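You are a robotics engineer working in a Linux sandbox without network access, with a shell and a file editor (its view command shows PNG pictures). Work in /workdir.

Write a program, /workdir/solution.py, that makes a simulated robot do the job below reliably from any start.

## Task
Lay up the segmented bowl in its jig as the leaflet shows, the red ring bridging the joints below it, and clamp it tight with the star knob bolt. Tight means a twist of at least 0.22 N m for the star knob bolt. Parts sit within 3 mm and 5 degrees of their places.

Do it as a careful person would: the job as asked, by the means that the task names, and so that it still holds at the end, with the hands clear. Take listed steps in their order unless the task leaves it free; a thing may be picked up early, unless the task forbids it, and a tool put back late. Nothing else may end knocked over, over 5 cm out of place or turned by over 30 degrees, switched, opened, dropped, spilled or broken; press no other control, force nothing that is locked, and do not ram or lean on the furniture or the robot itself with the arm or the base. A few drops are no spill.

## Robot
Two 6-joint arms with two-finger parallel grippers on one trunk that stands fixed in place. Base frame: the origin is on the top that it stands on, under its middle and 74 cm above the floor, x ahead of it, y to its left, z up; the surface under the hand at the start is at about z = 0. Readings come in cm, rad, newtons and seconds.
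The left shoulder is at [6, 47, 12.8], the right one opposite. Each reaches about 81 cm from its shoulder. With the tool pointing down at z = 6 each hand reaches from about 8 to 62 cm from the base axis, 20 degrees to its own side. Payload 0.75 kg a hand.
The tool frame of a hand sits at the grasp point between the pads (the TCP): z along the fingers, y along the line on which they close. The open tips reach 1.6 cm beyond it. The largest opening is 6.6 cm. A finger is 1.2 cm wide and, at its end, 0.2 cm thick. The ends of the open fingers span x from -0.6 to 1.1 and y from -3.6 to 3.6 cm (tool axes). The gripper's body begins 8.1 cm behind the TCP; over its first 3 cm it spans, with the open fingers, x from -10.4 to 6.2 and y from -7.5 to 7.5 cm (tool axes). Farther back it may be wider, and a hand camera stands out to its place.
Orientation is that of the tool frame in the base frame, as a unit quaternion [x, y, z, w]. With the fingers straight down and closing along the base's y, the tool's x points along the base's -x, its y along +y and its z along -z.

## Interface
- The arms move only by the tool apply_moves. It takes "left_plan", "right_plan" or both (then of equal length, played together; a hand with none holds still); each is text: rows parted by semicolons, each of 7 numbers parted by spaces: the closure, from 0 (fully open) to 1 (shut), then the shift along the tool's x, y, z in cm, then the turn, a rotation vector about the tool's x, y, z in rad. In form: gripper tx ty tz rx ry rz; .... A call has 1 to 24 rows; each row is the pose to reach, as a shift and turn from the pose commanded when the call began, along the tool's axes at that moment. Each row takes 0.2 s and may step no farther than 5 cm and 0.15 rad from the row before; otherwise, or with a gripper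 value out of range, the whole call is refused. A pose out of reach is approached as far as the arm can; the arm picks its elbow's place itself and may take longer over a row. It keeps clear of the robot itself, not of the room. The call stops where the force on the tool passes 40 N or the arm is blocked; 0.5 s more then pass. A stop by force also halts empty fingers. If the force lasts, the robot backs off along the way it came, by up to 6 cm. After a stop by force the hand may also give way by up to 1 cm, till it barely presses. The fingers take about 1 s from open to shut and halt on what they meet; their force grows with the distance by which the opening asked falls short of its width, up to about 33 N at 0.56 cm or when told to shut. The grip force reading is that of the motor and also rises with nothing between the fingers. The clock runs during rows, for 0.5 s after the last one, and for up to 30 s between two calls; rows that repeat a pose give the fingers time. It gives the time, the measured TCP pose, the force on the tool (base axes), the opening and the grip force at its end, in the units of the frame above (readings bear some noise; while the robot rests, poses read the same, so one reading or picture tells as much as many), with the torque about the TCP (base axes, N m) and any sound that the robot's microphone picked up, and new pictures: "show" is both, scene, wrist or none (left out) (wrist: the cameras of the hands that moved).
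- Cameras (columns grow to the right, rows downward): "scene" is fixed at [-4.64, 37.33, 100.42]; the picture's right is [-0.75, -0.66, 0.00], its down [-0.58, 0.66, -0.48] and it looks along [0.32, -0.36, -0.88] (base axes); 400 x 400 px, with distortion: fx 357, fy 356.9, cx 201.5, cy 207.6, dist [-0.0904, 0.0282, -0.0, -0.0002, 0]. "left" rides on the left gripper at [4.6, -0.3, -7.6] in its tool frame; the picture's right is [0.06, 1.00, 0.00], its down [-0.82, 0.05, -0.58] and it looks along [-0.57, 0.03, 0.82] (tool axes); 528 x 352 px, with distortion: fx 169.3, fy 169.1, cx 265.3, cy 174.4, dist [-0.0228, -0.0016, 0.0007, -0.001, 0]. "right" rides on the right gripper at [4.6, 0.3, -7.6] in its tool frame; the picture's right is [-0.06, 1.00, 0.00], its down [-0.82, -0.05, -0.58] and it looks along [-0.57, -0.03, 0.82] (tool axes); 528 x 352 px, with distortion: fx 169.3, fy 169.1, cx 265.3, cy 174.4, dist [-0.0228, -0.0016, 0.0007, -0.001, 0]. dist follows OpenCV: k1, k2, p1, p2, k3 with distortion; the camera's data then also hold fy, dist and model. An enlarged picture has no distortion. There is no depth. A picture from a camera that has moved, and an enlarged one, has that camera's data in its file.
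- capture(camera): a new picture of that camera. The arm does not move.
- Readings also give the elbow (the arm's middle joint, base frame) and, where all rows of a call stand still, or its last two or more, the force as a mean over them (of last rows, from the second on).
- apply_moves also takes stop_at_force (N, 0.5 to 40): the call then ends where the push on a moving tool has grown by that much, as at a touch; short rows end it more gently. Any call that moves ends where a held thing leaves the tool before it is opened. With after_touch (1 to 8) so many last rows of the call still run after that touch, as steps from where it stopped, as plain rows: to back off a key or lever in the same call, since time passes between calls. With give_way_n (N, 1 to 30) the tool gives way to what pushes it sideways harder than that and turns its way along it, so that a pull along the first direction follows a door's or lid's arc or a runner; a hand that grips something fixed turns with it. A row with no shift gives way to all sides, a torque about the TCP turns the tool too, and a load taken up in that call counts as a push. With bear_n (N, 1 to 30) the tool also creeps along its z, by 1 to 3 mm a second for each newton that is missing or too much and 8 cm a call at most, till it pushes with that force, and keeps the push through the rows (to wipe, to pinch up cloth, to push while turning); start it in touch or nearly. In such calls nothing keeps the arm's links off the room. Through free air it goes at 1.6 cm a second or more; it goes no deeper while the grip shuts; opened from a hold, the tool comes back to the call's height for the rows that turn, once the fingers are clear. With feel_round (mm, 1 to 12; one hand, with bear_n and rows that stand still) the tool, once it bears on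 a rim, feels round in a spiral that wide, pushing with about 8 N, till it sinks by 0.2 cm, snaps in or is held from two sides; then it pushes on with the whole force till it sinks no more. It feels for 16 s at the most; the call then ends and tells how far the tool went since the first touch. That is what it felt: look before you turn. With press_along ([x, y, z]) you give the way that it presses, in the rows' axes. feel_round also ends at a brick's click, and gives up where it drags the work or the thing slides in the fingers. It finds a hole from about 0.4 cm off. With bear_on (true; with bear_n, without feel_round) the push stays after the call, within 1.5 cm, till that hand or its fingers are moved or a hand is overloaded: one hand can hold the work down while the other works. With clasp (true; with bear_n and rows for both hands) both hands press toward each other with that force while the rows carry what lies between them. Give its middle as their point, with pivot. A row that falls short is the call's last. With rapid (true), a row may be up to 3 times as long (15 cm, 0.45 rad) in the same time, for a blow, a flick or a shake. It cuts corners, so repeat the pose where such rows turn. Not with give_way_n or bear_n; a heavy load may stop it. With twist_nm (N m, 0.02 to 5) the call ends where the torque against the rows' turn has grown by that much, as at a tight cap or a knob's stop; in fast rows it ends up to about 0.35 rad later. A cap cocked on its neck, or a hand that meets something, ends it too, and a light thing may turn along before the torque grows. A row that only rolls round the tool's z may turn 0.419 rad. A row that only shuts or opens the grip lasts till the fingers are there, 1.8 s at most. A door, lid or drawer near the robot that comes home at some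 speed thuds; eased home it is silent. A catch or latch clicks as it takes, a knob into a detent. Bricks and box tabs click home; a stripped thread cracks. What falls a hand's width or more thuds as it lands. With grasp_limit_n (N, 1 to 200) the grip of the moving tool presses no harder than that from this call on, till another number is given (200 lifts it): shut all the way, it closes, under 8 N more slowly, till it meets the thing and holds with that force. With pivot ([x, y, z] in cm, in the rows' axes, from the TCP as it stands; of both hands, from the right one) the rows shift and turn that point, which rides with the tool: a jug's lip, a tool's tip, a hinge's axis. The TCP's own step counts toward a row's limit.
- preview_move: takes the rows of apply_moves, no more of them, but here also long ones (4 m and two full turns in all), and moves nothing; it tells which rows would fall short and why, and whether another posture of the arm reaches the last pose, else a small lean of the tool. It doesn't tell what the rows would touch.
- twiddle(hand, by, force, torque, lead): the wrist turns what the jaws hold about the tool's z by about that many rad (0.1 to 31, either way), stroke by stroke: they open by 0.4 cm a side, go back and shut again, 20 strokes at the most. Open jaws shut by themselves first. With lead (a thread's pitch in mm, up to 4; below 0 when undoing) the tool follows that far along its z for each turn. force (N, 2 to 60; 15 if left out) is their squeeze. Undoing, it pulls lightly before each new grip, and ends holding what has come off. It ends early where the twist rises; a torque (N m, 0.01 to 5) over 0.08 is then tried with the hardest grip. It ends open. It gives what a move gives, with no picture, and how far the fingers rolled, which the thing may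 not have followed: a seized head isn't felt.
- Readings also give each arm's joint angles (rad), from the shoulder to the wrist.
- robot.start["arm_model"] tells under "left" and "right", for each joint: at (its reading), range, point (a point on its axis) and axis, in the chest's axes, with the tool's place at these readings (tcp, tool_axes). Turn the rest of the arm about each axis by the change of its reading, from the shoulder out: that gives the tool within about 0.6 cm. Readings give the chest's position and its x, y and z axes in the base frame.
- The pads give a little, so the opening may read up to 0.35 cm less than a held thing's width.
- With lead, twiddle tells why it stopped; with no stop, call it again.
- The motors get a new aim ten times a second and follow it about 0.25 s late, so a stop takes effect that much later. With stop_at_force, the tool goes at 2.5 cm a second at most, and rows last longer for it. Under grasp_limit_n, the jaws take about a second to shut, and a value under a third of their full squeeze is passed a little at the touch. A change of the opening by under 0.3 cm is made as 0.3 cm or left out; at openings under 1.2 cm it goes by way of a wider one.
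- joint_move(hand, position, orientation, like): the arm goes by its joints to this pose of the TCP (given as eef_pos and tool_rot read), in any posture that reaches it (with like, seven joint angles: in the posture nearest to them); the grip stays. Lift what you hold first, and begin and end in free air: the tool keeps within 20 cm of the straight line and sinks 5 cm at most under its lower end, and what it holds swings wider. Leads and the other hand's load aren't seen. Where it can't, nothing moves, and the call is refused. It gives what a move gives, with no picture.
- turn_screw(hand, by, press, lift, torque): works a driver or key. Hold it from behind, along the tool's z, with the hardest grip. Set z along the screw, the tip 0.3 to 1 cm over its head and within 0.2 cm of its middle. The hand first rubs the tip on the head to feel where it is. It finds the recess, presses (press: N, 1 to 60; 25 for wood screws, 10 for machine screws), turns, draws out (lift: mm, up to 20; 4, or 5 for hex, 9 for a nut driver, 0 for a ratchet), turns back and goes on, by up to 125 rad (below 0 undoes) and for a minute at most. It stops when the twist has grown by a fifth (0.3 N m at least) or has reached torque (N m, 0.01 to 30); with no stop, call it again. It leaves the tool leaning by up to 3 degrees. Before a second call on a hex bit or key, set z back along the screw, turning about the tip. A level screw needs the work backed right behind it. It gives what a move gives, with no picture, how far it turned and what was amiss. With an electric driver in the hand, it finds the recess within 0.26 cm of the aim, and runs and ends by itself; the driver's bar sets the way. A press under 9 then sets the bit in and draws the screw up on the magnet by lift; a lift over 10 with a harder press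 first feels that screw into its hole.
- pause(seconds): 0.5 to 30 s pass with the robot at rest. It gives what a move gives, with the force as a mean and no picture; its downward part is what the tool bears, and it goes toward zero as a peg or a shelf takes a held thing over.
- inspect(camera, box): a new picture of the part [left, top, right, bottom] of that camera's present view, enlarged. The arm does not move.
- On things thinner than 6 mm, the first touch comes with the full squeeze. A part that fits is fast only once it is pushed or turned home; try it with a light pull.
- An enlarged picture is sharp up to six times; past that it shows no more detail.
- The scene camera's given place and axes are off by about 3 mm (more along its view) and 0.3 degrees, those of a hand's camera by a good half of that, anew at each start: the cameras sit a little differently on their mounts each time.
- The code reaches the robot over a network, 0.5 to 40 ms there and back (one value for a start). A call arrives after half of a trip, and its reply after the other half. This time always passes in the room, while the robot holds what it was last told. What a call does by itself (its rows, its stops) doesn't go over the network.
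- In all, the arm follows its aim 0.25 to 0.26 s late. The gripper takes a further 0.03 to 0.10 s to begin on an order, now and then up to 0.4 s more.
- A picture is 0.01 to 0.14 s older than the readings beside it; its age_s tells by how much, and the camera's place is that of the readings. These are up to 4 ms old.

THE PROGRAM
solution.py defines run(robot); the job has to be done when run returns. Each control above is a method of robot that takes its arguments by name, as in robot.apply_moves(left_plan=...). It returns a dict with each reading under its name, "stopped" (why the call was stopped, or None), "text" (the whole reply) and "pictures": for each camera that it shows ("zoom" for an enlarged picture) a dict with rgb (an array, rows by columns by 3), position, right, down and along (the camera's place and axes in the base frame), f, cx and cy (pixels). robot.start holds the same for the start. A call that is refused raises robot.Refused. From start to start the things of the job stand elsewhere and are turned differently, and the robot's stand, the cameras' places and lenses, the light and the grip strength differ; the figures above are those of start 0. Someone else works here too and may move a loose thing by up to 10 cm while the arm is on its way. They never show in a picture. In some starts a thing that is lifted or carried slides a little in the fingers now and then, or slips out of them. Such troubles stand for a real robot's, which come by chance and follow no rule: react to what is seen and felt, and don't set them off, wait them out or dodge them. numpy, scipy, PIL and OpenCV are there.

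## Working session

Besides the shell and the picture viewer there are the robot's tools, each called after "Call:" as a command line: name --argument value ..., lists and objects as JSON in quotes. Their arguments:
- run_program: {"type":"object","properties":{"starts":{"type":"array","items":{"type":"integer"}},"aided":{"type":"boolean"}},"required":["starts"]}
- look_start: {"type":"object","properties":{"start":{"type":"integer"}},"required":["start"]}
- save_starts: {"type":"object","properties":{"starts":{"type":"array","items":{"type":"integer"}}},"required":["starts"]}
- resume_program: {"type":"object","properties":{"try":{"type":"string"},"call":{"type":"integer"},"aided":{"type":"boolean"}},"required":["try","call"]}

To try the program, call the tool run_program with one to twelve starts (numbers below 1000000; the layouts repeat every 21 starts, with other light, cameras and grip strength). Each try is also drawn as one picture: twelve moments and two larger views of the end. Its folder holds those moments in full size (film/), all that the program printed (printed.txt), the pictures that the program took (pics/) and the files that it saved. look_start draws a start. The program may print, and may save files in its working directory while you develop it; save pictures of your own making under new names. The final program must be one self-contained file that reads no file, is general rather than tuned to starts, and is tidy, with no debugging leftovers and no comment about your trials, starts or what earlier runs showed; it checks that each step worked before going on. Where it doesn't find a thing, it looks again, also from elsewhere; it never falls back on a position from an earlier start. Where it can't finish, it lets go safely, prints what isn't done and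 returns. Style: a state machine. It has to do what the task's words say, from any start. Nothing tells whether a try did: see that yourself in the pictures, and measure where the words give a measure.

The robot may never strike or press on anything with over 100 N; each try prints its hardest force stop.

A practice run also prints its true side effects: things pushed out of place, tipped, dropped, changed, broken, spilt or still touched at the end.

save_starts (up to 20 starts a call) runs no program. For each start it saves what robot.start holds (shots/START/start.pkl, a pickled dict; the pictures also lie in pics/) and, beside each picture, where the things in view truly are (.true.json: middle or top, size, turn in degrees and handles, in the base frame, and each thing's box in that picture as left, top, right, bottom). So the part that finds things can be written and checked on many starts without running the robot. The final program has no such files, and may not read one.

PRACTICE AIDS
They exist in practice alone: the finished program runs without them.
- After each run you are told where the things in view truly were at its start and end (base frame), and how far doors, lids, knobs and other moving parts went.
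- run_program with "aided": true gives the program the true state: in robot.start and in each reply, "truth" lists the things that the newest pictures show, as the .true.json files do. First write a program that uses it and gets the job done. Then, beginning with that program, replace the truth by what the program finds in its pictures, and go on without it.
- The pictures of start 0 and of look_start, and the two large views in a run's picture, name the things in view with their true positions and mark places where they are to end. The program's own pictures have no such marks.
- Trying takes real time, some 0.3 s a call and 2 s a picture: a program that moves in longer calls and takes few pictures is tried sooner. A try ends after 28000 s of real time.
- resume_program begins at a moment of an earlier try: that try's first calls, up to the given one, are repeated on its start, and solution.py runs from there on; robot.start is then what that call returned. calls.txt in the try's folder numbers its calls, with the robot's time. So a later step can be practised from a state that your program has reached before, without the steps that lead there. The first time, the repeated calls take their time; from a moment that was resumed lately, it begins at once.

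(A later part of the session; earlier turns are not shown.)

```bash
cd /workdir; cat src/1_*.py src/2_*.py src/3_*.py
```

```text
"""Lays up the segmented bowl in its jig and clamps it with the star knob bolt.

The job is a state machine (class Job). Lengths are in cm and angles in rad. A pose is a 4 x 4 matrix
in the base frame; a small motion is a shift and a rotation vector, six numbers in base axes.
"""
import itertools
from collections import Counter, namedtuple

import cv2
import numpy as np
from numpy.linalg import inv, norm
from scipy.linalg import block_diag
from scipy.optimize import linear_sum_assignment
from scipy.spatial import ConvexHull
from scipy.spatial.transform import Rotation

# ---------------------------------------------------------------------------------------- geometry

X, Y, Z = np.eye(3)
DEG = np.pi / 180
EIGHTH = np.pi / 4


def rot(vector):
    return cv2.Rodrigues(np.asarray(vector, float))[0]


def rotvec(matrix):
    return Rotation.from_matrix(matrix).as_rotvec()


def pose(axes, place=(0, 0, 0)):
    result = np.eye(4)
    result[:3, :3], result[:3, 3] = axes, place
    return result


def shift(x=0.0, y=0.0, z=0.0):
    return pose(np.eye(3), (x, y, z))


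def turn(vector):
    return pose(rot(vector))


def level(x, y, z, yaw):
    return pose(rot(Z * yaw), (x, y, z))


def yaw_of(frame):
    return np.arctan2(frame[1, 0], frame[0, 0])


def wrap(angle, period=2 * np.pi):
    return (angle + period / 2) % period - period / 2


def apply(frame, points):
    return np.asarray(points) @ frame[:3, :3].T + frame[:3, 3]


def difference(goal, start):
    """The small motion that takes start to goal."""
    return np.r_[goal[:3, 3] - start[:3, 3], rotvec(goal[:3, :3] @ start[:3, :3].T)]


def nudge(frame, motion):
    return pose(rot(motion[3:]) @ frame[:3, :3], frame[:3, 3] + motion[:3])


def lever(offset):
    """Carries a small motion over to a point that lies at this offset on the same body."""
    result = np.eye(6)
    result[:3, 3:] = np.cross(np.eye(3), offset).T
    return result


def spread(*deviations):
    """The covariance of a small motion."""
    return np.diag(np.square(deviations) + 1e-10)


def unit(vectors):
    return vectors / np.maximum(norm(vectors, axis=-1, keepdims=True), 1e-9)


def polygon(radius, corners, phase=0.0):
    angles = phase + 2 * np.pi * np.arange(corners) / corners
    return radius * np.c_[np.cos(angles), np.sin(angles)]


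def extrude(outline, low, high):
    return np.array([(x, y, z) for z in (low, high) for x, y in outline])


def hull(points):
    """The planes (normal, offset) that bound these points, as rows."""
    return np.unique(ConvexHull(points).equations.round(6), axis=0)


def outside(planes, points):
    """How far each point lies outside a hull at least; below zero, it lies inside."""
    return (points @ planes[:, :3].T + planes[:, 3]).max(axis=-1)


DOWN = pose(np.diag([-1.0, 1.0, -1.0]))


# --------------------------------------------------------------------------------------------- arms

UPPER_ARM, ELBOW_BEND, FOREARM, HAND = 30.587, 0.1959, 30.0, 19.975
JOINTS = [0, 1, 3, 4, 5, 6]
FLANGE = np.array([[0.0, 0.0, 1.0], [0.0, 1.0, 0.0], [-1.0, 0.0, 0.0]])
FULL_OPENING = 6.6
ROW_STEP, ROW_TURN, ROWS = 4.0, 0.135, 24

# Spread of what the motors do not tell: joint offsets, joint gains, sag, link lengths, the place of
# the arm's foot and the seat of the hand. RIPPLE is what is left over at any one posture.
ERROR_SPREAD = np.r_[[0.02] * 3, [0.035] * 3, [0.006] * 6, [0.004] * 3, [0.1] * 2,
                     1.0, 1.0, 0.3, 0.003, 0.003, [0.12] * 3, [0.005] * 3]
RIPPLE = np.r_[[0.08] * 3, [0.0025] * 3]


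class Trouble(Exception):
    """A step did not work."""


class Link:
    """Passes calls on to the robot and keeps the newest readings."""

    def __init__(self, robot):
        self.robot, self.readings = robot, robot.start

    def call(self, name, **arguments):
        try:
            reply = getattr(self.robot, name)(**arguments)
        except self.robot.Refused as refusal:
            raise Trouble(f"{name} was refused: {refusal}") from refusal
        if "left_eef_pos" in reply:
            self.readings = reply
        return reply


class Arm:
    """One arm. Poses are true ones: the arm learns from its camera how far its motors are off."""

    def __init__(self, link, name):
        self.link, self.name = link, name
        self.side = -1 if name == "left" else 1
        self.signs = np.array([self.side, 1, 1, self.side, 1, self.side])
        model = link.readings["arm_model"][name]
        self.shoulder = np.add(model["point"][1], link.readings["chest position"])
        self.limits = np.array(model["range"])[JOINTS]
        self.mount = inv(self.read_pose()) @ camera_pose(link.readings["pictures"][name])
        self.errors, self.doubt = np.zeros(len(ERROR_SPREAD)), np.diag(ERROR_SPREAD ** 2)
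        self.ripple = np.zeros(6)
        self.command, self.in_step = self.joints(), False
        self.drag = np.zeros((2, 6))
        self.opening = FULL_OPENING

    # Readings

    def reading(self, key):
        return self.link.readings[f"{self.name}_{key}"]

    def width(self):
        return self.reading("grip_width")

    def read_pose(self):
        return pose(Rotation.from_quat(self.reading("tool_rot")).as_matrix(), self.reading("eef_pos"))

    def joints(self):
        """The motors' angles, refined by the finer reading of the tool's pose."""
        coarse = np.array(self.reading("joint angles"))[JOINTS] * self.signs
        tool, jacobian, _ = self.chain(coarse)
        weight = np.r_[[0.07] * 3, [1.0] * 3]
        system = np.vstack([jacobian * weight[:, None], np.eye(6)])
        misfit = np.r_[difference(self.read_pose(), tool) * weight, np.zeros(6)]
        return coarse + np.linalg.lstsq(system, misfit, rcond=None)[0]

    def tool(self):
        return self.forward(self.joints())[0]

    # Kinematics

    def chain(self, q):
        """The tool's nominal pose, its Jacobian, and a point on each joint's axis."""
        waist = rot(Z * q[0])
        fore = waist @ rot(Y * (q[1] + q[2] - np.pi / 2))
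        rolled = fore @ rot(X * q[3])
        hand = rolled @ rot(Y * q[4]) @ rot(X * q[5])
        elbow = self.shoulder + waist @ rot(Y * (q[1] + ELBOW_BEND)) @ Z * UPPER_ARM
        wrist = elbow + fore[:, 0] * FOREARM
        tool = pose(hand @ FLANGE, wrist + hand[:, 0] * HAND)
        axes = np.array([Z, waist[:, 1], waist[:, 1], fore[:, 0], rolled[:, 1], hand[:, 0]])
        points = np.array([self.shoulder, self.shoulder, elbow, wrist, wrist, wrist])
        return tool, np.vstack([np.cross(axes, tool[:3, 3] - points).T, axes.T]), points

    def solve(self, tool):
        """Nominal joint angles for a pose (elbow up, wrist bent down), or None beyond reach."""
        wrist = tool[:3, 3] - HAND * tool[:3, 2] - self.shoulder
        span = norm(wrist)
        if not 15 < span < UPPER_ARM + FOREARM - 0.2:
            return None
        at_shoulder = np.arccos((UPPER_ARM ** 2 + span ** 2 - FOREARM ** 2) / (2 * UPPER_ARM * span))
        at_elbow = np.arccos((span ** 2 - UPPER_ARM ** 2 - FOREARM ** 2) / (2 * UPPER_ARM * FOREARM))
        waist = np.arctan2(wrist[1], wrist[0])
        shoulder = np.arccos(wrist[2] / span) - at_shoulder - ELBOW_BEND
        elbow = at_elbow + ELBOW_BEND
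        rest = (rot(Z * waist) @ rot(Y * (shoulder + elbow - np.pi / 2))).T @ tool[:3, :3] @ FLANGE.T
        return np.array([waist, shoulder, elbow, np.arctan2(rest[1, 0], -rest[2, 0]),
                         np.arccos(np.clip(rest[0, 0], -1, 1)), np.arctan2(rest[0, 1], rest[0, 2])])

    def loads(self, q):
        """The lever of the hand's weight about each joint."""
        tool, jacobian, _ = self.chain(q)
        return (lever(-10 * tool[:3, 2]) @ jacobian)[2]

    def forward(self, q):
        """The true pose at these motor angles, and how it depends on each of the arm's errors."""
        tool, jacobian, points = self.chain(q + self.errors[:6])
        links = np.c_[unit(points[2:4] - points[1:3]), np.zeros((2, 3))].T
        effect = np.hstack([jacobian, jacobian * (q - [0.7 * self.side, 0.4, 1, 0, 1.6, 0]),
                            (jacobian * (self.loads(q) - [0, -42, -28, 0, 0, 0]) / 10)[:, [1, 2, 4]], links,
                            lever(tool[:3, 3] - self.shoulder)[:, :5], np.kron(np.eye(2), tool[:3, :3])])
        return nudge(tool, effect[:, 6:] @ self.errors[6:] + self.ripple), effect

    def inverse(self, goal):
        """The motor angles that truly bring the tool to this pose."""
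        q = self.solve(goal)
        if q is None:
            raise Trouble(f"the {self.name} arm cannot reach the pose")
        q = q - self.errors[:6]
        for _ in range(4):
            tool, effect = self.forward(q)
            q = q + np.clip(np.linalg.solve(effect[:, :6], difference(goal, tool)), -0.1, 0.1)
        return q

    # Calibration

    def camera(self):
        """Where the camera should be, and the covariance of that."""
        self.ripple = np.zeros(6)
        tool, effect = self.forward(self.joints())
        camera = tool @ self.mount
        carry = lever(camera[:3, 3] - tool[:3, 3])
        return camera, carry @ (effect @ self.doubt @ effect.T + np.diag(RIPPLE ** 2)) @ carry.T

    def learn(self, camera, covariance):
        """Takes in where a picture showed the camera to be (a Kalman update)."""
        q, seen = self.joints(), camera @ inv(self.mount)
        self.ripple = np.zeros(6)
        tool, effect = self.forward(q)
        carry = lever(seen[:3, 3] - camera[:3, 3])
        expected = effect @ self.doubt @ effect.T + np.diag(RIPPLE ** 2)
        gain = self.doubt @ effect.T @ inv(expected)
        self.errors = self.errors + gain @ difference(seen, tool)
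        self.doubt = self.doubt - gain @ (expected - carry @ covariance @ carry.T) @ gain.T
        self.ripple = difference(seen, self.forward(q)[0])

    def remount(self, mount):
        """Takes a better seat of the camera on the hand, and leaves the camera where it is."""
        self.errors[-6:] += difference(self.mount @ inv(mount), np.eye(4))
        self.mount = mount

    # Motion

    def lead(self, q, direction):
        """How far the command must lie from the wanted angles to overcome weight and friction."""
        loads = self.loads(q)
        friction = [2.4, 1.2, 7.0, 2.4, 3.2, 2.1] + np.abs(loads) * [0, 0.25, 0, 0.2, 0.2, 0]
        weight = loads * [0, 0.38, 0.29, 0.3, 0.3, 0]
        return (weight + direction * friction) / 1000 + np.where(direction > 0, *self.drag)

    def steps(self, start, goal, stretch=1.0):
        """Joint angles from start to goal, each a row's step from the last."""
        travel = np.abs(goal - start) @ [58, 58, 48, 20, 20, 0]
        samples = [self.chain(q)[0] for q in np.linspace(start, goal, 2 + int(travel / 12))]
        moves = np.array([difference(b, a) for a, b in zip(samples, samples[1:])])
        rows = max(norm(moves[:, :3], axis=1).max() / ROW_STEP, norm(moves[:, 3:], axis=1).max() / ROW_TURN)
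        return list(np.linspace(start, goal, 1 + max(1, int(np.ceil(rows * len(moves) / stretch))))[1:])

    def rows(self, path):
        """The text of rows that lead through these commanded angles."""
        origin = inv(self.chain(self.command)[0])
        moves = [origin @ self.chain(q)[0] for q in path]
        closure = 1 - self.opening / FULL_OPENING
        return ";".join(" ".join(f"{v:.5f}" for v in np.r_[closure, m[:3, 3], rotvec(m[:3, :3])]) for m in moves)

    def send(self, commands, **options):
        for first in range(0, len(commands), ROWS):
            part = commands[first:first + ROWS]
            reply = self.link.call("apply_moves", **{f"{self.name}_plan": self.rows(part)}, **options)
            self.command = part[-1]
            fault = reply["stopped"] or next((f"{k}: {reply[k]}" for k in reply if "out of reach" in k), None)
            if fault:
                self.lose_step()
                raise Trouble(f"the {self.name} arm stopped ({fault})")

    def follow(self, path, **options):
        """Drives the motors through these angles, and returns how each of them moved last."""
        here = self.joints()
        targets = []
        for goal in path:
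            targets += self.steps(targets[-1] if targets else here, goal)
        commands, direction = [self.command], np.zeros(6)
        for target in ease([here] + targets):
            moving = np.abs(target - here) > np.where(direction * (target - here) > 0, 0, 0.0005)
            direction = np.where(moving, np.sign(target - here), direction)
            here = np.where(moving, target, here)
            command = np.where(moving, target + self.lead(target, direction), commands[-1])
            commands += self.steps(commands[-1], command, 1.08)
        self.send(commands[1:], **options)
        return direction

    def arrive(self, path):
        """Follows a path that ends in free air, and learns from the miss how the joints drag."""
        direction = self.follow(path)
        miss = path[-1] - self.joints()
        if np.abs(miss).max() > 0.05:
            raise Trouble(f"something holds the {self.name} arm back")
        self.drag += 0.3 * np.clip(miss, -0.006, 0.006) * [direction > 0, direction < 0]

    def line(self, *goals):
        """Joint angles along straight lines from the tool through these poses."""
        path, here = [], self.tool()
        for goal in goals:
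            motion = difference(goal, here)
            count = int(np.ceil(max(norm(motion[:3]) / 2.5, norm(motion[3:]) / 0.1, 1e-6)))
            path += [self.inverse(nudge(here, motion * (i + 1) / count)) for i in range(count)]
            here = goal
        return path

    def settle(self, goal, tolerance, point=(0, 0, 0)):
        """Goes straight to a pose in free air and corrects till this point of the tool is there."""
        for _ in range(5):
            self.arrive(self.line(goal))
            tool = self.tool()
            miss = norm(apply(goal, point) - apply(tool, point))
            if miss < tolerance and norm(difference(goal, tool)[3:]) < tolerance / 5:
                return
        if miss > 3 * tolerance:
            raise Trouble(f"the {self.name} arm does not come to rest where it should")

    def set_opening(self, opening, **options):
        """Moves the fingers alone, and returns the width between them."""
        self.opening = opening
        self.send([self.command], **options)
        return self.width()

    def lose_step(self):
        """Notes that the robot has set the commanded pose to the measured one."""
        self.command, self.in_step = self.joints(), False

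    def fall_in_step(self):
        """Sets the commanded pose outright, in free air, so that it is known exactly again."""
        tool = self.chain(self.command)[0]
        self.link.call("joint_move", hand=self.name, position=tool[:3, 3].tolist(),
                       orientation=Rotation.from_matrix(tool[:3, :3]).as_quat().tolist(),
                       like=np.insert(self.command * self.signs, 2, 0).tolist())
        self.in_step = True


def ease(path):
    """Retimes a path so that it slows down toward its end."""
    left = np.r_[0, 0.06, 0.24, 0.6, 1.2, np.arange(2, len(path))]
    times = len(path) - 1 - left[left < len(path) - 1][::-1]
    return np.array([np.interp(times, np.arange(len(path)), angles) for angles in np.transpose(path)]).T


def camera_pose(picture):
    axes = np.array([picture["right"], picture["down"], picture["along"]]).T
    return pose(Rotation.from_matrix(axes).as_matrix(), picture["position"])


# ------------------------------------------------------------------------------------------- shapes

# Heights in the jig, from the table up.
FLOOR, RIM, RING, FOOT, SPACER = 1.6, 2.2, 2.0, 2.8, 1.6
RIM_APOTHEM = 8.67
BIG_WIDTH, BIG_LENGTH, RED_WIDTH, RED_LENGTH = 3.4, 7.06, 3.2, 6.14
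SHANK, HUB, KNOB = 9.0, 1.0, 1.6
TIP = SHANK + HUB + KNOB / 2


class Shape:
    """A thing's solid pieces, and points along the edges that a camera can see on it.

    Each edge point has a direction and the normals of the two faces that meet there. A point with a
    radius stands for the outline of a rod, and one marked as a line for a drawn line.
    """

    def __init__(self):
        self.samples, self.solids = np.zeros((0, 14)), []
        self.corners, self.skin = np.zeros((0, 3)), np.zeros((0, 3))

    def edge(self, start, end, face, other_face, radius=0.0, line=False):
        start, end = np.array(start, float), np.array(end, float)
        count = max(1, round(norm(end - start) / 0.4))
        places = start + np.outer(0.07 + 0.86 * (np.arange(count) + 0.5) / count, end - start)
        rest = np.tile(np.r_[unit(end - start), face, other_face, radius, line], (count, 1))
        self.samples = np.vstack([self.samples, np.c_[places, rest]])
        return self

    def loop(self, outline, z, face=None, hollow=False):
        """The edge round a level outline, where its wall meets a face or stands on something."""
        for start, end in zip(outline, np.roll(outline, -1, axis=0)):
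            wall = np.cross(np.r_[unit(end - start), 0], Z) * (-1 if hollow else 1)
            self.edge(np.r_[start, z], np.r_[end, z], wall, wall if face is None else face)
        return self

    def solid(self, points):
        self.solids.append((np.array(points, float), hull(points)))
        self.corners = np.vstack([self.corners, points])
        return self

    def prism(self, outline, low, high):
        walls = np.cross(np.c_[unit(np.roll(outline, -1, axis=0) - outline), np.zeros(len(outline))], Z)
        for corner, wall, last_wall in zip(outline, walls, np.roll(walls, 1, axis=0)):
            self.edge(np.r_[corner, low], np.r_[corner, high], wall, last_wall)
        return self.loop(outline, high, Z).loop(outline, low, -Z).solid(extrude(outline, low, high))

    def cylinder(self, radius, low, high, bottom=-Z, top=Z):
        outline = polygon(radius * 1.003, 12 * int(np.clip(radius * 1.2, 1, 6)))
        for side in (-radius, radius):
            self.edge(Z * low, Z * high, Z, Z, radius=side)
        return self.loop(outline, high, top).loop(outline, low, bottom).solid(extrude(polygon(radius, 16), low, high))

    def hole(self, radius, z):
        return self.loop(polygon(radius * 1.03, 12), z, Z, hollow=True)

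    def coloured_at(self, outline, z):
        """Sets the points at which the thing's colour is read."""
        self.skin = np.c_[outline, np.full(len(outline), z)]
        return self


def segment_shape(width, length):
    inner = length / 2 - width * np.tan(EIGHTH / 2)
    outline = np.array([(width, -length), (width, length), (-width, 2 * inner), (-width, -2 * inner)]) / 2
    inside = [(x, y) for x in (-0.9, 0, 0.9) for y in np.linspace(-1.5, 1.5, 5)]
    return Shape().prism(outline, -RING / 2, RING / 2).coloured_at(inside, RING / 2)


def bolt_shape(lobes):
    """The star knob bolt. Without lobes, it serves at any turn about its axis."""
    star = polygon(1, 36) * (1 + lobes * np.cos(np.arange(36) * 60 * DEG))[:, None]
    shape = Shape().solid(extrude(polygon(1.9, 16), -0.5, 0.6)).loop(1.72 * star, KNOB / 2, Z).loop(2.01 * star, -0.5, -Z)
    return shape.cylinder(0.9, SHANK - TIP, -KNOB / 2, top=None).cylinder(0.4, -TIP, SHANK - TIP, top=None)


def jig_shape():
    inner, outer = (polygon(apothem / np.cos(EIGHTH / 2), 8, EIGHTH / 2) for apothem in (RIM_APOTHEM, 10.03))
    shape = Shape().loop(outer, RIM, Z).loop(inner, RIM, Z, hollow=True).hole(0.93, FLOOR)
    for i in range(8):
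        shape.solid(extrude([inner[i - 1], inner[i], outer[i - 1], outer[i]], 0, RIM))
        shape.edge(np.r_[inner[i] * 0.34, FLOOR], np.r_[inner[i] * 0.93, FLOOR], Z, Z, line=True)
    return shape.solid(extrude(outer, 0, FLOOR)).coloured_at(polygon(9.4, 24), RIM)


def leaflet_shape():
    """The leaflet leans back on a stand; its origin is the middle of its lower edge."""
    shape = Shape().edge((0, -21, 0), (0, 21, 0), Z, Z).edge((0, -21, 0), (12, -21, 29), -X, -X)
    shape.edge((0, 21, 0), (12, 21, 29), -X, -X)
    return shape.solid([(x, y, z) for x, z in ((0, 0), (12, 29), (20, 0)) for y in (-21, 21)])


SHAPES = {
    "dark": segment_shape(BIG_WIDTH, BIG_LENGTH),
    "pale": segment_shape(BIG_WIDTH, BIG_LENGTH),
    "red": segment_shape(RED_WIDTH, RED_LENGTH),
    "foot": Shape().cylinder(6, 0, 1.4).cylinder(2.3, 1.4, FOOT).hole(0.5, FOOT).coloured_at(polygon(4.4, 16), 1.4),
    "spacer": Shape().cylinder(1.7, 0, SPACER).hole(0.49, SPACER).coloured_at(polygon(1.1, 12), SPACER),
    "bolt": bolt_shape(0),
    "block": Shape().prism(polygon(2.2 * np.sqrt(2), 4, EIGHTH), 0, 4.5).coloured_at(polygon(1.5, 12), 4.5),
    "jig": jig_shape(),
    "leaflet": leaflet_shape(),
}
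STAR_BOLT = bolt_shape(0.081)
SEGMENTS = ("dark", "pale", "red")
WANTED = Counter(dark=4, pale=4, red=8, foot=1, spacer=1, bolt=1, block=1)

# How each kind lies on a level top, and the turn about the upright after which it looks the same.
RESTS = {kind: np.eye(4) for kind in SHAPES}
RESTS.update({kind: shift(z=RING / 2) for kind in SEGMENTS}, bolt=shift(z=1.85) @ turn(-Y * 82.3 * DEG))
PERIODS = {kind: 2 * np.pi for kind in SHAPES}
PERIODS.update(foot=0, spacer=0, block=2 * EIGHTH, jig=EIGHTH)

# Doubts about a thing's pose: a fixed one, one flat on the table, one that was just set down, and
# (in the tool's axes) one between the pads.
FIXED = spread(0, 0, 0, 0, 0, 0)
LOOSE = spread(0.4, 0.4, 0, 0, 0, 0.08)
SET_DOWN = spread(0.3, 0.3, 0.05, 0.015, 0.015, 0.05)
GRIPPED = spread(0.4, 0.15, 0.3, 0.025, 0.08, 0.025)


def laid_flat(kind, frame):
    """The nearest pose in which such a thing lies on the table."""
    upright = frame @ inv(RESTS[kind])
    return level(*upright[:2, 3], 0, yaw_of(upright)) @ RESTS[kind]


def finger(opening, side):
    """The corners of one finger in the tool frame."""
    corners = np.array([(0.77, 0, 1.6), (-0.27, 0, 1.6), (0.77, 0.2, 1.6), (-0.27, 0.2, 1.6), (0.89, 0.72, 0.6),
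                        (2.35, 0.8, -4.45), (2.25, 3.24, -4.1), (2.15, 3.1, -5.4), (-2.3, 3.1, -5.4),
                        (-3.3, 1.0, -5.2), (-2.1, 0, -5.9), (2.0, 0, -5.9)])
    return (corners + Y * opening / 2) * [1, side, 1]


def fingertip_shape(opening):
    shape = Shape()
    for side in (-1, 1):
        near, far, along_near, along_far = (np.array(
            [(0.772, 0, 1.6), (-0.266, -0.01, 1.6), (0.887, 0.723, 0.6), (-0.971, 0.179, -0.4)])
            + Y * opening / 2) * [1, side, 1]
        for start, end in ((near, far), (near, along_near), (far, along_far)):
            for third in range(3):
                shape.edge(start + (end - start) * third / 3, start + (end - start) * (third + 1) / 3, -Z, -Z)
    return shape


class Thing:
    """A part or a fixture, where it is, and how surely it was recognised (its merit)."""

    def __init__(self, kind, frame, doubt=LOOSE, shape=None):
        self.kind, self.pose, self.doubt = kind, frame, doubt
        self.shape, self.merit = shape or SHAPES[kind], 1.0
        self.slot, self.in_hand = None, None

    @property
    def place(self):
        return self.pose[:3, 3]

    def corners(self):
        return apply(self.pose, self.shape.corners)

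    def solids(self):
        back = inv(self.pose)
        return [planes @ back for _, planes in self.shape.solids]
```

```bash
cd /workdir; cat src/7_*.py
```

```text
# ---------------------------------------------------------------------------------------------- job

STACK = FLOOR + 2 * RING + FOOT + SPACER
PITCH_MM, TORQUE = 1.25, 0.32
PATIENCE, SEARCH_ROUNDS = 8, 3

# A part's way into its place, each step as (outward, up): where it is looked at, where it comes down
# to, where it is steadied, and where it is pressed.
WAYS_IN = {
    "dark": [(0.5, 3.4), (0.5, 0.85), (-0.1, 0.85), (-0.1, -0.03), (0.12, -0.05)],
    "red": [(0.55, 3.4), (0.55, 0.35), (0.06, 0.3), (0.06, -0.06)],
    "flat": [(0, 3.4), (0, 0.6), (0, 0.35), (0, -0.06)],
}
WAYS_IN["pale"] = WAYS_IN["dark"]


class Slot:
    """The place of one part in the jig."""

    def __init__(self, kind, frame):
        self.kind, self.pose, self.tries = kind, frame, 0

    def takes(self, thing):
        """Whether the thing sits well here. After each try a little more is let pass."""
        angle = norm(difference(thing.pose, self.pose)[3:]) if self.kind in SEGMENTS else norm(thing.pose[:2, 2])
        leeway = min((0.15 if self.kind in SEGMENTS else 0.1) + 0.04 * self.tries, 0.27)
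        return norm(thing.place - self.pose[:3, 3]) < leeway and angle < leeway / 3.6


def leaflet_steps(jig):
    """The slots of each step of the leaflet, in its order."""
    def ring(kind, radius, z, eighths):
        return [Slot(kind, jig.pose @ turn(Z * EIGHTH * i) @ shift(radius, 0, z + RING / 2)) for i in eighths]

    def centred(kind, z):
        return [Slot(kind, jig.pose @ shift(z=z))]

    top = FLOOR + 2 * RING
    return [ring("dark", 6.9, FLOOR, range(0, 8, 2)), ring("pale", 6.9, FLOOR, range(1, 8, 2)),
            ring("red", 5.9, FLOOR + RING, np.arange(8) + 0.5), centred("foot", top), centred("spacer", top + FOOT),
            centred("bolt", top + FOOT + SPACER + HUB + KNOB / 2)]


class Job:
    """Each state is a method that does one step, checks it and returns the next state."""

    def __init__(self, robot):
        self.link = Link(robot)
        self.arms = [Arm(self.link, name) for name in ("left", "right")]
        self.world = World(self.link)
        self.planner = Planner(self.world, self.arms)
        self.steps, self.move, self.held, self.busy = [], None, None, None
        self.rounds, self.tight = 0, False

    def run(self):
        state, troubles = self.survey, 0
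        while state:
            try:
                state = state()
            except Trouble as trouble:
                print(f"{state.__name__}: {trouble}")
                troubles += 1
                state = self.recover if troubles < PATIENCE else None

    # Helpers

    def go(self, arm, goal):
        """Brings an arm to a pose in free air, after the other one has made way."""
        if self.busy not in (None, arm):
            self.park(self.busy)
        self.busy = arm
        arm.arrive(Room(self.world, self.held).route(arm, arm.inverse(goal), self.held))

    def park(self, arm):
        self.go(arm, rest_pose(arm))
        self.busy = None

    def look_at(self, arm, point, distance, heading=None):
        self.go(arm, Room(self.world).vantage(arm, point, distance, heading))
        return self.world.look(arm)

    def is_filled(self, slot):
        thing = self.world.occupant(slot)
        return thing is not None and slot.takes(thing)

    # States

    def survey(self):
        """Finds the jig and the parts, and lets each arm learn its errors over the jig."""
        for arm in self.arms:
            arm.fall_in_step()
            arm.arrive([arm.inverse(rest_pose(arm))])
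        view = self.world.find_jig()
        if view is None:
            raise Trouble("the jig is not to be seen")
        self.world.scan(view)
        self.world.forget_views()
        for arm in self.arms:
            arm.opening = 4.8
            for distance, heading in ((30, 0), (24, -90), (17, 60)):
                view = self.look_at(arm, self.world.jig.place + Z * FLOOR, distance, heading * arm.side * DEG)
                self.world.discover(view)
            if not self.world.sight_fingers(arm):
                raise Trouble(f"the {arm.name} fingertips are not to be seen")
        self.steps = leaflet_steps(self.world.jig)
        return self.choose

    def choose(self):
        """Picks the next part of the first step that is not done."""
        slots = next((empty for step in self.steps if (empty := [s for s in step if not self.is_filled(s)])), None)
        if slots is None:
            return self.tighten
        things = [thing for thing in self.world.of_kind(slots[0].kind) if thing.slot in (None, *slots)]
        if not things or self.world.unseen and self.world.missing() and self.rounds == 0:
            return self.search
        self.move = self.planner.choose(things, slots, self.busy)
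        return self.approach

    def search(self):
        """Looks at a part of the table that has not been seen yet; when all has been, begins anew."""
        if not self.world.unseen:
            self.rounds += 1
            if self.rounds > SEARCH_ROUNDS:
                return None
            self.world.forget_views()
        near = (self.busy or self.arms[0]).tool()[:3, 3] if self.world.last_known is None else self.world.last_known
        self.world.unseen.sort(key=lambda spot: norm(spot - near))
        spot = self.world.unseen.pop(0)
        arm = min(self.arms, key=lambda arm: norm(spot - arm.shoulder))
        arm.opening = 5.5
        self.world.discover(self.look_at(arm, spot, 30 - 3 * self.rounds, [0, 1.2, -1.2][self.rounds % 3]))
        return self.choose

    def approach(self):
        """Hovers over the part, and makes sure that it lies there."""
        thing, arm, grasp, source, _, _ = self.move
        expected, arm.opening = thing.pose, grasp.opening
        self.go(arm, source @ inv(grasp.in_hand) @ shift(z=-HOVER))
        view = self.world.look(arm)
        if thing.slot is None and not self.world.confirm(view, thing):
            return self.choose
        moved = difference(thing.pose, expected)
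        if norm(moved[:3]) > 2 or norm(moved[3:]) > 0.2:
            return self.choose
        self.move = self.move._replace(source=nudge(source, moved))
        return self.grip

    def grip(self):
        thing, arm, grasp, source, _, _ = self.move
        goal = source @ inv(grasp.in_hand)
        arm.settle(goal @ shift(z=-2.5), 0.15)
        arm.follow(arm.line(goal))
        if norm(difference(goal, arm.tool())[:3]) > 0.4:
            raise Trouble(f"the fingers do not get round the {thing.kind} part")
        if grasp.use == "slide":
            return self.slide
        width = arm.set_opening(0, grasp_limit_n=200)
        if abs(width - grasp.width) > 0.6:
            raise Trouble(f"the grip on the {thing.kind} part is {width:.1f} cm wide")
        self.held, thing.slot, thing.in_hand = thing, None, inv(arm.tool()) @ source
        thing.in_hand[1] = grasp.in_hand[1]
        thing.in_hand = pose(Rotation.from_matrix(thing.in_hand[:3, :3]).as_matrix(), thing.in_hand[:3, 3])
        arm.arrive(arm.line(shift(z=LIFT) @ goal))
        return self.carry

    def slide(self):
        """Slides an awkwardly lying part along the table, in a light grip."""
        thing, arm, grasp, source, target, _ = self.move
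        arm.set_opening(0, grasp_limit_n=6)
        thing.in_hand = inv(arm.tool()) @ source
        arm.follow(arm.line(target @ inv(grasp.in_hand)))
        return self.release

    def way_in(self):
        """The tool's poses that set the held part down."""
        thing, _, _, _, target, slot = self.move
        steps = WAYS_IN.get(slot and slot.kind, WAYS_IN["flat"])
        return [shift(z=up) @ target @ shift(outward) @ inv(thing.in_hand) for outward, up in steps]

    def carry(self):
        """Brings the part over its place, and sees how it lies in the fingers."""
        thing, arm, _, _, _, slot = self.move
        if slot and slot.kind == "bolt":
            return self.aim_bolt
        self.go(arm, self.way_in()[0])
        self.world.weigh_up(self.world.look(arm, thing), thing)
        return self.seat

    def seat(self):
        thing, arm, grasp, _, _, slot = self.move
        above, lowered, steadied, *pressed = self.way_in()
        point = thing.in_hand[:3, 3]
        arm.settle(shift(z=-0.8) @ above, 0.15, point)
        arm.follow(arm.line(lowered))
        arm.settle(steadied, 0.08, point)
        arm.follow(arm.line(*pressed))
        return self.release

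    def release(self):
        thing, arm, grasp, _, _, slot = self.move
        thing.pose, thing.slot = laid_flat(thing.kind, arm.tool() @ thing.in_hand) if slot is None else arm.tool() @ thing.in_hand, slot
        arm.set_opening(grasp.opening)
        self.held = None
        arm.arrive(arm.line(arm.tool() @ shift(z=-HOVER)))
        return self.check

    def check(self):
        """Sees where the part and its neighbours have come to lie."""
        thing, arm, _, _, _, slot = self.move
        if slot is None:
            thing.doubt = LOOSE
            self.world.confirm(self.world.look(arm), thing)
            return self.choose
        slot.tries += 1
        layer = [t for t in self.world.things if t.slot and t.slot.pose[2, 3] == slot.pose[2, 3]]
        for other in layer:
            other.doubt = SET_DOWN
        self.world.look(arm)
        for other in layer:
            other.doubt = FIXED
        return self.choose

    def tip_at(self, place, z):
        """The tool's pose that holds the bolt upright, with its tip at this place and height."""
        return pose(self.move.target[:3, :3], [*place[:2], z + TIP]) @ inv(self.held.in_hand)

    def aim_bolt(self):
        """Holds the bolt's tip over the spacer, and takes a close look at both."""
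        bolt, arm = self.move[:2]
        spacer = self.world.occupant(self.steps[4][0])
        self.go(arm, self.tip_at(spacer.place, STACK + 2))
        view = self.world.look(arm, bolt)
        self.world.weigh_up(view, bolt)
        arm.settle(self.tip_at(spacer.place, STACK + 1), 0.1, apply(bolt.in_hand, -Z * TIP))
        view = self.world.look(arm, bolt, view.box(np.vstack([bolt.corners(), spacer.corners()]), 15))
        bolt.pose = view.tool @ bolt.in_hand
        support = self.world.sight_bolt(view, bolt)
        print("bolt", support, difference(inv(view.tool) @ bolt.pose, bolt.in_hand).round(3))
        if support < 0.55:
            raise Trouble("the bolt cannot be made out in the fingers")
        bolt.in_hand = inv(view.tool) @ bolt.pose
        return self.insert_bolt

    def insert_bolt(self):
        """Feeds the bolt through spacer and foot. Where the tip lands beside a hole, it tries round it."""
        bolt, arm = self.move[:2]
        tip, bias = apply(bolt.in_hand, -Z * TIP), np.zeros(2)
        for step, top in ((4, STACK), (3, STACK - SPACER)):
            hole = self.world.occupant(self.steps[step][0]).place[:2]
            for aside in bias + np.vstack([np.zeros((2, 2)), polygon(0.09, 4), polygon(0.16, 8)]):
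                arm.settle(self.tip_at(hole + aside, top + 0.3), 0.06, tip)
                arm.follow(arm.line(self.tip_at(hole + aside, top - 0.7)))
                print("peck", step, aside.round(2), (apply(arm.tool(), tip) - [*hole, top]).round(2), arm.reading("wrist_force"))
                if apply(arm.tool(), tip)[2] < top - 0.4:
                    bias = aside
                    break
            else:
                raise Trouble("the bolt does not find its hole")
        for z in (5, 2.5, 1.6, 1.0, 0.5):
            arm.follow(arm.line(self.tip_at(self.world.jig.place[:2] + bias, z)))
            print("down", z, (apply(arm.tool(), tip) - self.world.jig.place).round(2), arm.reading("wrist_force"))
        self.world.picture(arm)
        return self.release

    def tighten(self):
        return None

    def recover(self):
        """Gets the hand free after a step that failed. What it still holds is set aside."""
        arm, tool = self.busy, self.busy and self.busy.tool()
        if not self.steps or not arm:
            return self.choose if self.steps else self.survey
        if self.move:
            self.planner.failures[self.move.arm, self.move.grasp] += 0.3
        if self.held and arm.width() < self.move.grasp.width - 1:
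            self.world.lose(self.held)
            self.held = None
        if not self.held and arm.opening == 0:
            arm.set_opening(min(arm.width() + 1.4, FULL_OPENING))
        if tool[2, 3] < 9:
            arm.follow(arm.line(shift(z=3) @ tool if self.held else tool @ shift(z=-5)))
        if not arm.in_step:
            arm.fall_in_step()
        if self.held:
            self.move = self.planner.set_aside(self.move)
            return self.carry
        arm.opening = 5.5
        self.world.discover(self.look_at(arm, tool[:3, 3] * [1, 1, 0], 24))
        return self.choose


def rest_pose(arm):
    return level(22, -41 * arm.side, 24, 0) @ DOWN


def run(robot):
    Job(robot).run()
```

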